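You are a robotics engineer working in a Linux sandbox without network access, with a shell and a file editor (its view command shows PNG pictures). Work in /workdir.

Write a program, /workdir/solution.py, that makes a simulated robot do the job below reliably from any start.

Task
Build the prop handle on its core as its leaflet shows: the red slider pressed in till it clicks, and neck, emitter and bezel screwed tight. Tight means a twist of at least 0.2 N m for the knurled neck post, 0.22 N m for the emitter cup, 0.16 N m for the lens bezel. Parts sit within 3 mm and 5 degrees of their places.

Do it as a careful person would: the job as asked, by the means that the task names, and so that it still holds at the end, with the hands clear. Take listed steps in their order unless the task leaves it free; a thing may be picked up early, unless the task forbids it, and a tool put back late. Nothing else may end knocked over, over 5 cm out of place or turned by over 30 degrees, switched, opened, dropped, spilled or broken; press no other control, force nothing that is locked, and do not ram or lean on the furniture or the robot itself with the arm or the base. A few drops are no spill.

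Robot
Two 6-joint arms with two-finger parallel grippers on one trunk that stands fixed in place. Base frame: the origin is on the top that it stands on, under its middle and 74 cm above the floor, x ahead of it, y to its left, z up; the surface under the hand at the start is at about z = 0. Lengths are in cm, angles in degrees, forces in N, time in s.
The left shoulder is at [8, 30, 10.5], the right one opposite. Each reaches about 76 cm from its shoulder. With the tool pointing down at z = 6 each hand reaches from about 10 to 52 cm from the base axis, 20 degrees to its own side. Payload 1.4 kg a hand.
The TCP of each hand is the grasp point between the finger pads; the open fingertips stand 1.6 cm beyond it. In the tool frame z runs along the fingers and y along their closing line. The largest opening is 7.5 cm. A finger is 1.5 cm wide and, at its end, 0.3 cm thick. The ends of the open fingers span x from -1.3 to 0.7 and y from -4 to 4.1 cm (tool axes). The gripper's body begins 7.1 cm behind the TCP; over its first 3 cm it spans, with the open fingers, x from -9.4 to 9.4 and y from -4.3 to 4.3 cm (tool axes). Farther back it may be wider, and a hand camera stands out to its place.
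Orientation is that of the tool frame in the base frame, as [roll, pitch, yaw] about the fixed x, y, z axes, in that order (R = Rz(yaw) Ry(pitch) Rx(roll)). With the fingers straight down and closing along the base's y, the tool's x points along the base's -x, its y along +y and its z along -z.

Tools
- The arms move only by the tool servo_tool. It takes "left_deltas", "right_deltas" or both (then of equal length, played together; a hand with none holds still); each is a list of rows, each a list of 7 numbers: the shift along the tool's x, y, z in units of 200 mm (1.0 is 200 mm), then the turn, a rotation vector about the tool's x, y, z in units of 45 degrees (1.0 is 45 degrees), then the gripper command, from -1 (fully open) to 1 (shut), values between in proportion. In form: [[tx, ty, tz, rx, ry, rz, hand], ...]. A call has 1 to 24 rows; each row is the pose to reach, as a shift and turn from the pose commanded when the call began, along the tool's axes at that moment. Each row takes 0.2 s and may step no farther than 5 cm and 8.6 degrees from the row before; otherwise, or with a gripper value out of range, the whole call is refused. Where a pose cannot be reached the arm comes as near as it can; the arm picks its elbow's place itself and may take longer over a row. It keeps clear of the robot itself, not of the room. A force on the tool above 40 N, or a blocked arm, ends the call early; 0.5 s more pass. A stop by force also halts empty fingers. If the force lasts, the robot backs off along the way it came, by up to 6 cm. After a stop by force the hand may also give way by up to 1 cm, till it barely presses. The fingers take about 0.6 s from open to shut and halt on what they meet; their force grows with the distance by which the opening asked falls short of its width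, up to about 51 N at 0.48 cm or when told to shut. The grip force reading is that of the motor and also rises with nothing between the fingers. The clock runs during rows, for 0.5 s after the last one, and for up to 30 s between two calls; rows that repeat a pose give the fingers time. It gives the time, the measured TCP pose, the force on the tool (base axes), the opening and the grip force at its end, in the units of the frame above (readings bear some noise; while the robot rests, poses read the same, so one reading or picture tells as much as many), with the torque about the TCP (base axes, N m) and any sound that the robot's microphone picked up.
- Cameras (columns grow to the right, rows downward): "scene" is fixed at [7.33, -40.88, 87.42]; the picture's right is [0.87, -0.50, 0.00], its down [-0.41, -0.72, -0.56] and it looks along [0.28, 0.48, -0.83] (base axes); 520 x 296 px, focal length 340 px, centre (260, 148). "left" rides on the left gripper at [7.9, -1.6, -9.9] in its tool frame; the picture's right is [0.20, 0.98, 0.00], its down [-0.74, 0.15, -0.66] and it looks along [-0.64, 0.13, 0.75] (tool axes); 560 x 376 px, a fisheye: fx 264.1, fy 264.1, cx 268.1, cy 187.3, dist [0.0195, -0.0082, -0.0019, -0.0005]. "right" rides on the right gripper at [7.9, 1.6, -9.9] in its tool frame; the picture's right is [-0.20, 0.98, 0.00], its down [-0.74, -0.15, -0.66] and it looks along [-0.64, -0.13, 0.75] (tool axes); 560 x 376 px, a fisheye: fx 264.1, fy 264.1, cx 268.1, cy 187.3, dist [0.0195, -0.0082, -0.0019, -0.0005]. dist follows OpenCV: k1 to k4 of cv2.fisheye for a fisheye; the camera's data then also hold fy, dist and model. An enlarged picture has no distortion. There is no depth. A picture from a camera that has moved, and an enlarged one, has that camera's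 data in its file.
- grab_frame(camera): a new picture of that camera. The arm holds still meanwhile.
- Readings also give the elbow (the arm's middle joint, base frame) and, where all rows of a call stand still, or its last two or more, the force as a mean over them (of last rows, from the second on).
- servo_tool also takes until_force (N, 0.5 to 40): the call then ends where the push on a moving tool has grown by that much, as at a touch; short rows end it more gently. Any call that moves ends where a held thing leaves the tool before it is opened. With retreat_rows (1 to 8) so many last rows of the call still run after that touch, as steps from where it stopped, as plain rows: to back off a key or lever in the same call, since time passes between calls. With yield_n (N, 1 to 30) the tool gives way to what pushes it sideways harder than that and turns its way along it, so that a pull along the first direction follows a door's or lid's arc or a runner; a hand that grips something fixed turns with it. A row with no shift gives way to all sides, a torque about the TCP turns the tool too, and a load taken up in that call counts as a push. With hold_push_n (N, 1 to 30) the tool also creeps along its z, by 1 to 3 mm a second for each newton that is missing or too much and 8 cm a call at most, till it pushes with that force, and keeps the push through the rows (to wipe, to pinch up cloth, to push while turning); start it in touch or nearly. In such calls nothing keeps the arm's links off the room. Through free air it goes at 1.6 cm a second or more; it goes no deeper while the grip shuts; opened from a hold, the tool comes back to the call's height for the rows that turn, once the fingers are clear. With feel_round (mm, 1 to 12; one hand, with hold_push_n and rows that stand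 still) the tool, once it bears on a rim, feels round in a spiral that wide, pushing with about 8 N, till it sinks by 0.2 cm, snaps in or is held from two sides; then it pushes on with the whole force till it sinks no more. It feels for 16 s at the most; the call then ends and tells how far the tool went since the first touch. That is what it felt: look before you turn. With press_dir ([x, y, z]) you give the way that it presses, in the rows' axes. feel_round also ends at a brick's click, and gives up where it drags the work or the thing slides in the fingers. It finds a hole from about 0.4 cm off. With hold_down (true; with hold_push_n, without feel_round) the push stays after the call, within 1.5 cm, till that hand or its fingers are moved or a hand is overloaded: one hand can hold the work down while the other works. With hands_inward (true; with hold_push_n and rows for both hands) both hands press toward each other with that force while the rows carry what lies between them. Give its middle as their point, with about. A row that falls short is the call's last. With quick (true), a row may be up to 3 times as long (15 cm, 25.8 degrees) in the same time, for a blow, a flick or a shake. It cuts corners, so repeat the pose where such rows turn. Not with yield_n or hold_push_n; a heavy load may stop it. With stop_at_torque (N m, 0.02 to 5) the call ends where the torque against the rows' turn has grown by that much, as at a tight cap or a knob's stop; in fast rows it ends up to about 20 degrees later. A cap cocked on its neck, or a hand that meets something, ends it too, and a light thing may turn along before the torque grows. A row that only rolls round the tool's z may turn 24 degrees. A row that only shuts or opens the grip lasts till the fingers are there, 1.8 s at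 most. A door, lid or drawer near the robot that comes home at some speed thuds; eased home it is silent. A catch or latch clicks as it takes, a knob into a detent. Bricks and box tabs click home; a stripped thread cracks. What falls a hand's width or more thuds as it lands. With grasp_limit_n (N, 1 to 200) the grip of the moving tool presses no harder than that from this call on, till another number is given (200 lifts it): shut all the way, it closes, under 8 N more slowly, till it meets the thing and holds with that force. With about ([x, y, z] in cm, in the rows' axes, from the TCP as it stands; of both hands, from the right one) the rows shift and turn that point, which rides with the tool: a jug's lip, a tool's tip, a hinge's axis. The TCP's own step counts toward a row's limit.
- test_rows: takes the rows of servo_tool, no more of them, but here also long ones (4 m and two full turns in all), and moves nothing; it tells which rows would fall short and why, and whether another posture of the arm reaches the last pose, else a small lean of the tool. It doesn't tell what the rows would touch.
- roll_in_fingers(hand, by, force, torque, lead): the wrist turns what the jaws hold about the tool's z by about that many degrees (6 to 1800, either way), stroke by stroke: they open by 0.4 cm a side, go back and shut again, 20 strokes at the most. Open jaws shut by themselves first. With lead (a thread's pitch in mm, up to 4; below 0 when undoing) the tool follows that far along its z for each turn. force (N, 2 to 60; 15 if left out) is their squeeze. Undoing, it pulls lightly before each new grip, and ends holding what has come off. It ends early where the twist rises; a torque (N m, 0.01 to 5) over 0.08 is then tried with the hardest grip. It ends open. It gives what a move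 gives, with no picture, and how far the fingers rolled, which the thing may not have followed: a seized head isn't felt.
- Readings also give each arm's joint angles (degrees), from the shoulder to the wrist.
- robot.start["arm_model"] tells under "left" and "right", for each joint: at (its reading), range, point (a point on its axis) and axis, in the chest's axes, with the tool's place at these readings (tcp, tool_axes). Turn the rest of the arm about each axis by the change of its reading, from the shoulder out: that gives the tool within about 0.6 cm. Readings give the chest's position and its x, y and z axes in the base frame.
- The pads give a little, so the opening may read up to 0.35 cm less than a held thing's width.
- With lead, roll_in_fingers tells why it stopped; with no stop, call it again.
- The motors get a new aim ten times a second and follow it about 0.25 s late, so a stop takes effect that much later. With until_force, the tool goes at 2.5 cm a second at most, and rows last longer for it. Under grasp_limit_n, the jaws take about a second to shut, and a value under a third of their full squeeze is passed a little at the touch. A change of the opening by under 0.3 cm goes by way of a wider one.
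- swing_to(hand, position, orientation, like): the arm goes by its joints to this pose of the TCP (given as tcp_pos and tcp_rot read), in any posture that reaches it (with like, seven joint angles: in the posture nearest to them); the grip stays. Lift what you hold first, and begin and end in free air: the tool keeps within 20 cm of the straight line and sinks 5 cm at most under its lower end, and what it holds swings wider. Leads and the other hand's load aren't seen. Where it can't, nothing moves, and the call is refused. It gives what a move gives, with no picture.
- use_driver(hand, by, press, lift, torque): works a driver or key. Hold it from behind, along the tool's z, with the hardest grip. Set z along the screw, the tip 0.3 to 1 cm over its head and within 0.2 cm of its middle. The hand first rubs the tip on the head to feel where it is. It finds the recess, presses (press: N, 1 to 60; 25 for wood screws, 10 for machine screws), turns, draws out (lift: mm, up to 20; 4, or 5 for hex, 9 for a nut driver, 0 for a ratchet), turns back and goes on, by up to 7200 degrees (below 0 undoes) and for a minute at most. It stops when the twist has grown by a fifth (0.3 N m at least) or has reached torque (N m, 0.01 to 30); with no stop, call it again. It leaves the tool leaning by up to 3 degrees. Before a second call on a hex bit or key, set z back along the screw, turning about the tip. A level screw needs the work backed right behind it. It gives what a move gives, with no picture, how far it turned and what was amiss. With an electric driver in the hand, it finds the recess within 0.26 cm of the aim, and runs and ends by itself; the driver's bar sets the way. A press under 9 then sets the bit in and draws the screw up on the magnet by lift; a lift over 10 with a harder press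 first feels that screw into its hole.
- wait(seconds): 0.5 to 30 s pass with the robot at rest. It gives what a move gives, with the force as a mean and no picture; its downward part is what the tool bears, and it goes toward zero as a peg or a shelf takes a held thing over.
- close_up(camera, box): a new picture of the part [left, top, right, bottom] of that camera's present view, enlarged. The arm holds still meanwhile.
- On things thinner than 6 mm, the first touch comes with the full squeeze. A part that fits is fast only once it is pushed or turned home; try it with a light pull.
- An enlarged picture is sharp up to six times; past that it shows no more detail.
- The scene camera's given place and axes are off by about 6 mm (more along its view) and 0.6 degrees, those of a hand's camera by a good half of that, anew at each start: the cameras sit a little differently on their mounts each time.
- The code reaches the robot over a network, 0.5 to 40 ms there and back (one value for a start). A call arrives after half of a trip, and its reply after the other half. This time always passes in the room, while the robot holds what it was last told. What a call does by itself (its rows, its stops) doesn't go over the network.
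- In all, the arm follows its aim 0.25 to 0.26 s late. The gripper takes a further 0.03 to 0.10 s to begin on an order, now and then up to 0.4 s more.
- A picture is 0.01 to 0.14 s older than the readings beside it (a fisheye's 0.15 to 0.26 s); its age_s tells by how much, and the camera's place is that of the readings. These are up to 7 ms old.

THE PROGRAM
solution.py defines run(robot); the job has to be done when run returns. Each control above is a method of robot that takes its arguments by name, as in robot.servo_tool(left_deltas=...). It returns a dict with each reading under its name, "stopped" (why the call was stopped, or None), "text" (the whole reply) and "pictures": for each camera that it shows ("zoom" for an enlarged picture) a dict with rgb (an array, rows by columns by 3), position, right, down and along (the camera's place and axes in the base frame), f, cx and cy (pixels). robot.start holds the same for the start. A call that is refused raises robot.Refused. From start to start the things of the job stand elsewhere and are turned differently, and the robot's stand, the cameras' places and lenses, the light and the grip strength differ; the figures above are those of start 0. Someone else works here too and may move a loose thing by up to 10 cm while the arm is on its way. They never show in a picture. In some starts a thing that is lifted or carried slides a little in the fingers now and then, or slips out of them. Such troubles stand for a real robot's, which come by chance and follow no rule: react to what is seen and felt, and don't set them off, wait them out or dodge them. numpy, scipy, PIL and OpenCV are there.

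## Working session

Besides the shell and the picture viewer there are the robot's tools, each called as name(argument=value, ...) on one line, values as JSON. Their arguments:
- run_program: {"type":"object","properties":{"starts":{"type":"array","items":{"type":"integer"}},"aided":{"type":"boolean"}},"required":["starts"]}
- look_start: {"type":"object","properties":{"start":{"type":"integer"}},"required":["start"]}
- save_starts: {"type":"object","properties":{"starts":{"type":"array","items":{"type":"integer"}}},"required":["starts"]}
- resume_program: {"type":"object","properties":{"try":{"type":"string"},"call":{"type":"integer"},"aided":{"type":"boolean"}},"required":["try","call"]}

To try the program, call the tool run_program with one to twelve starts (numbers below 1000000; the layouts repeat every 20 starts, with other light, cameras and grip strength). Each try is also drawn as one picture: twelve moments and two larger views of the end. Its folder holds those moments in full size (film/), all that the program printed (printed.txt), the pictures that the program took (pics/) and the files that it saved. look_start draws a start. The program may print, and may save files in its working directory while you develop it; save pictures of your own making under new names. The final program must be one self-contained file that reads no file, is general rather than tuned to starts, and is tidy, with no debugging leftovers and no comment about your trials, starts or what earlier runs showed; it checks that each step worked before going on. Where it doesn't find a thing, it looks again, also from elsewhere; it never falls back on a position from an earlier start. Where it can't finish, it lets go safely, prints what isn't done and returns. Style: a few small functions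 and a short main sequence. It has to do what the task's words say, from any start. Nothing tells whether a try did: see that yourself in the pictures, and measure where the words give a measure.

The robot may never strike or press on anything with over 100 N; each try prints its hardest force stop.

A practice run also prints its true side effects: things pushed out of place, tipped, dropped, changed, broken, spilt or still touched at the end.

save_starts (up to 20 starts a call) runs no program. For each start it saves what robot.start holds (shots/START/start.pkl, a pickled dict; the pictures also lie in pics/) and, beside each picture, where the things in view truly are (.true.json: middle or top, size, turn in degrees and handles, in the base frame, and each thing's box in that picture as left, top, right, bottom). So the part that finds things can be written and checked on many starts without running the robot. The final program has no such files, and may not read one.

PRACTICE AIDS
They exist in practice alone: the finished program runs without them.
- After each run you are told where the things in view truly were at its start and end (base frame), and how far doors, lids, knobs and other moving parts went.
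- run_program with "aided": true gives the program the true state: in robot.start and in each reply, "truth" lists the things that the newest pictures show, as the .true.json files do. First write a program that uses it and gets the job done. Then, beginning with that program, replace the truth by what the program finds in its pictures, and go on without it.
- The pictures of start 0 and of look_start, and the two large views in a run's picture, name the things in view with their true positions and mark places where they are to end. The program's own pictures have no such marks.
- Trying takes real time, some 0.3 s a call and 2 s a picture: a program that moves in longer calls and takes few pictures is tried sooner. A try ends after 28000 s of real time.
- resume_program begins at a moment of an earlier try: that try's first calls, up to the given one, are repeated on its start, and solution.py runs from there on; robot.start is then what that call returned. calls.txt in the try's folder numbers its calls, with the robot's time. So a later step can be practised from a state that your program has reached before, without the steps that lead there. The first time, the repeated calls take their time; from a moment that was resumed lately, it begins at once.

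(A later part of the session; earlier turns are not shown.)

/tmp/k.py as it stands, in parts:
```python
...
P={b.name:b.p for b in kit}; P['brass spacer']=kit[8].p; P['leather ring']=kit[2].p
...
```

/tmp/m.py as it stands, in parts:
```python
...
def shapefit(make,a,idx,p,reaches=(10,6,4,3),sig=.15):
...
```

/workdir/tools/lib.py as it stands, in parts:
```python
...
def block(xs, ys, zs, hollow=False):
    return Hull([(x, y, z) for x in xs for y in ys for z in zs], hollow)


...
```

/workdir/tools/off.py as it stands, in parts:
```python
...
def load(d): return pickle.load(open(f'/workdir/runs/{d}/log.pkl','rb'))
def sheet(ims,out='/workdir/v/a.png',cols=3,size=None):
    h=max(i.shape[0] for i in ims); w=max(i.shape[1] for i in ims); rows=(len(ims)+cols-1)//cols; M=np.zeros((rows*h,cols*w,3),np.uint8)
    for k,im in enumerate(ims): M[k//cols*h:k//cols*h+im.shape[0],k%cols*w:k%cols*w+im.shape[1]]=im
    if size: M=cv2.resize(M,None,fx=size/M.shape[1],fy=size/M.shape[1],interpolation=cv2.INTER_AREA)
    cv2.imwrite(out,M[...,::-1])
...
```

View /workdir/v/a.png

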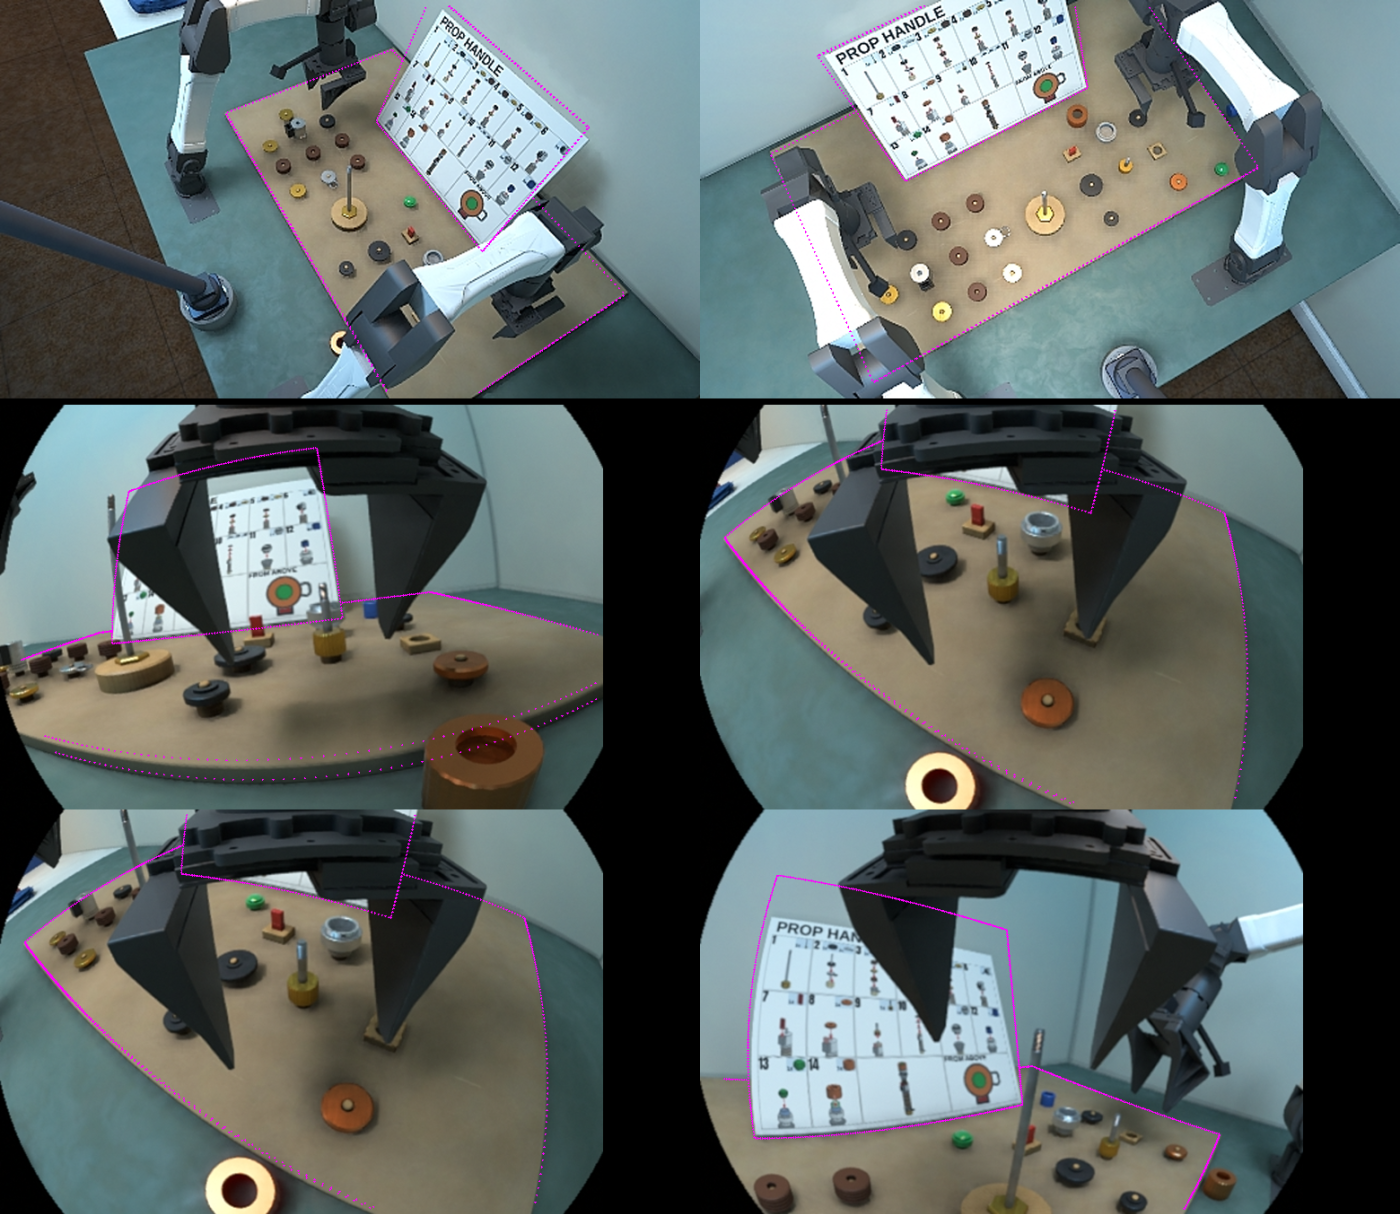

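```bash
cd /workdir && export OMP_NUM_THREADS=1 OPENBLAS_NUM_THREADS=1 && python3 - <<'E'
import json,glob
seen={}
for f in glob.glob('shots/*/pics/*.true.json'):
    for t in json.load(open(f))['things']:
        seen.setdefault(t['name'],t)
for k,t in seen.items(): print(k,t['size'],t['foot_top_z'],t['yaw'],[x for x in t if x not in('name','centre','size','yaw','tilt','foot_top_z','box')])
E
cat > /tmp/m2.py <<'E'
import sys; sys.path.insert(0,'/tmp')
from m import *
idx=[i for i,e in enumerate(L) if e['tag']=='slider']; print(idx)
ims=shapefit(lambda a:[block((-a[0],a[0]),(-a[1],a[1]),(0,a[2])),block((-a[3],a[3]),(-a[4],a[4]),(0,a[5]))],[.35,.7,3.6,1.15,1.5,1.2],idx,P['slider'],(10,6,4,3))
sheet(ims)
E
python3 /tmp/m2.py
```

```text
belt ring [5.3, 3.3, 0.5] [2.0, 2.5] -90.0 []
ribbed collar [4.0, 3.8, 1.0] [2.0, 3.0] -90.0 []
leather grip ring [3.5, 3.3, 1.6] [2.0, 3.6] -90.0 []
brass spacer [3.6, 3.4, 0.5] [2.0, 2.5] -90.0 []
switch housing [3.5, 4.8, 4.2] [2.0, 6.2] -90.0 []
copper ring [3.5, 3.3, 0.7] [2.0, 2.7] -90.0 []
small cooling fin [3.0, 3.0, 1.0] [2.0, 3.0] -90.0 []
medium cooling fin [3.8, 3.8, 1.0] [2.0, 3.0] -90.0 []
large cooling fin [4.6, 4.6, 1.0] [2.0, 3.0] -90.0 []
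lamp module [2.7, 2.7, 2.3] [0.0, 2.3] 144.0 []
green lens [2.7, 2.7, 2.0] [1.2, 3.3] 71.0 []
switch slider [1.4, 0.7, 3.6] [1.2, 4.8] -90.0 []
knurled neck post [2.7, 2.7, 5.8] [2.0, 7.8] -90.0 []
emitter cup [4.2, 4.2, 3.2] [2.0, 5.2] -90.0 []
0.65 0.65 0.73 0.69 0.69 0.66 0.64 0.68 0.69 0.68 0.7 0.76 
[27, 39, 49]
[0.287, 0.7, 3.539, 1.164, 1.55, 1.129] [[1.2, 1.9], [-1.4, 3.4], [2.3, -2.7]]
```

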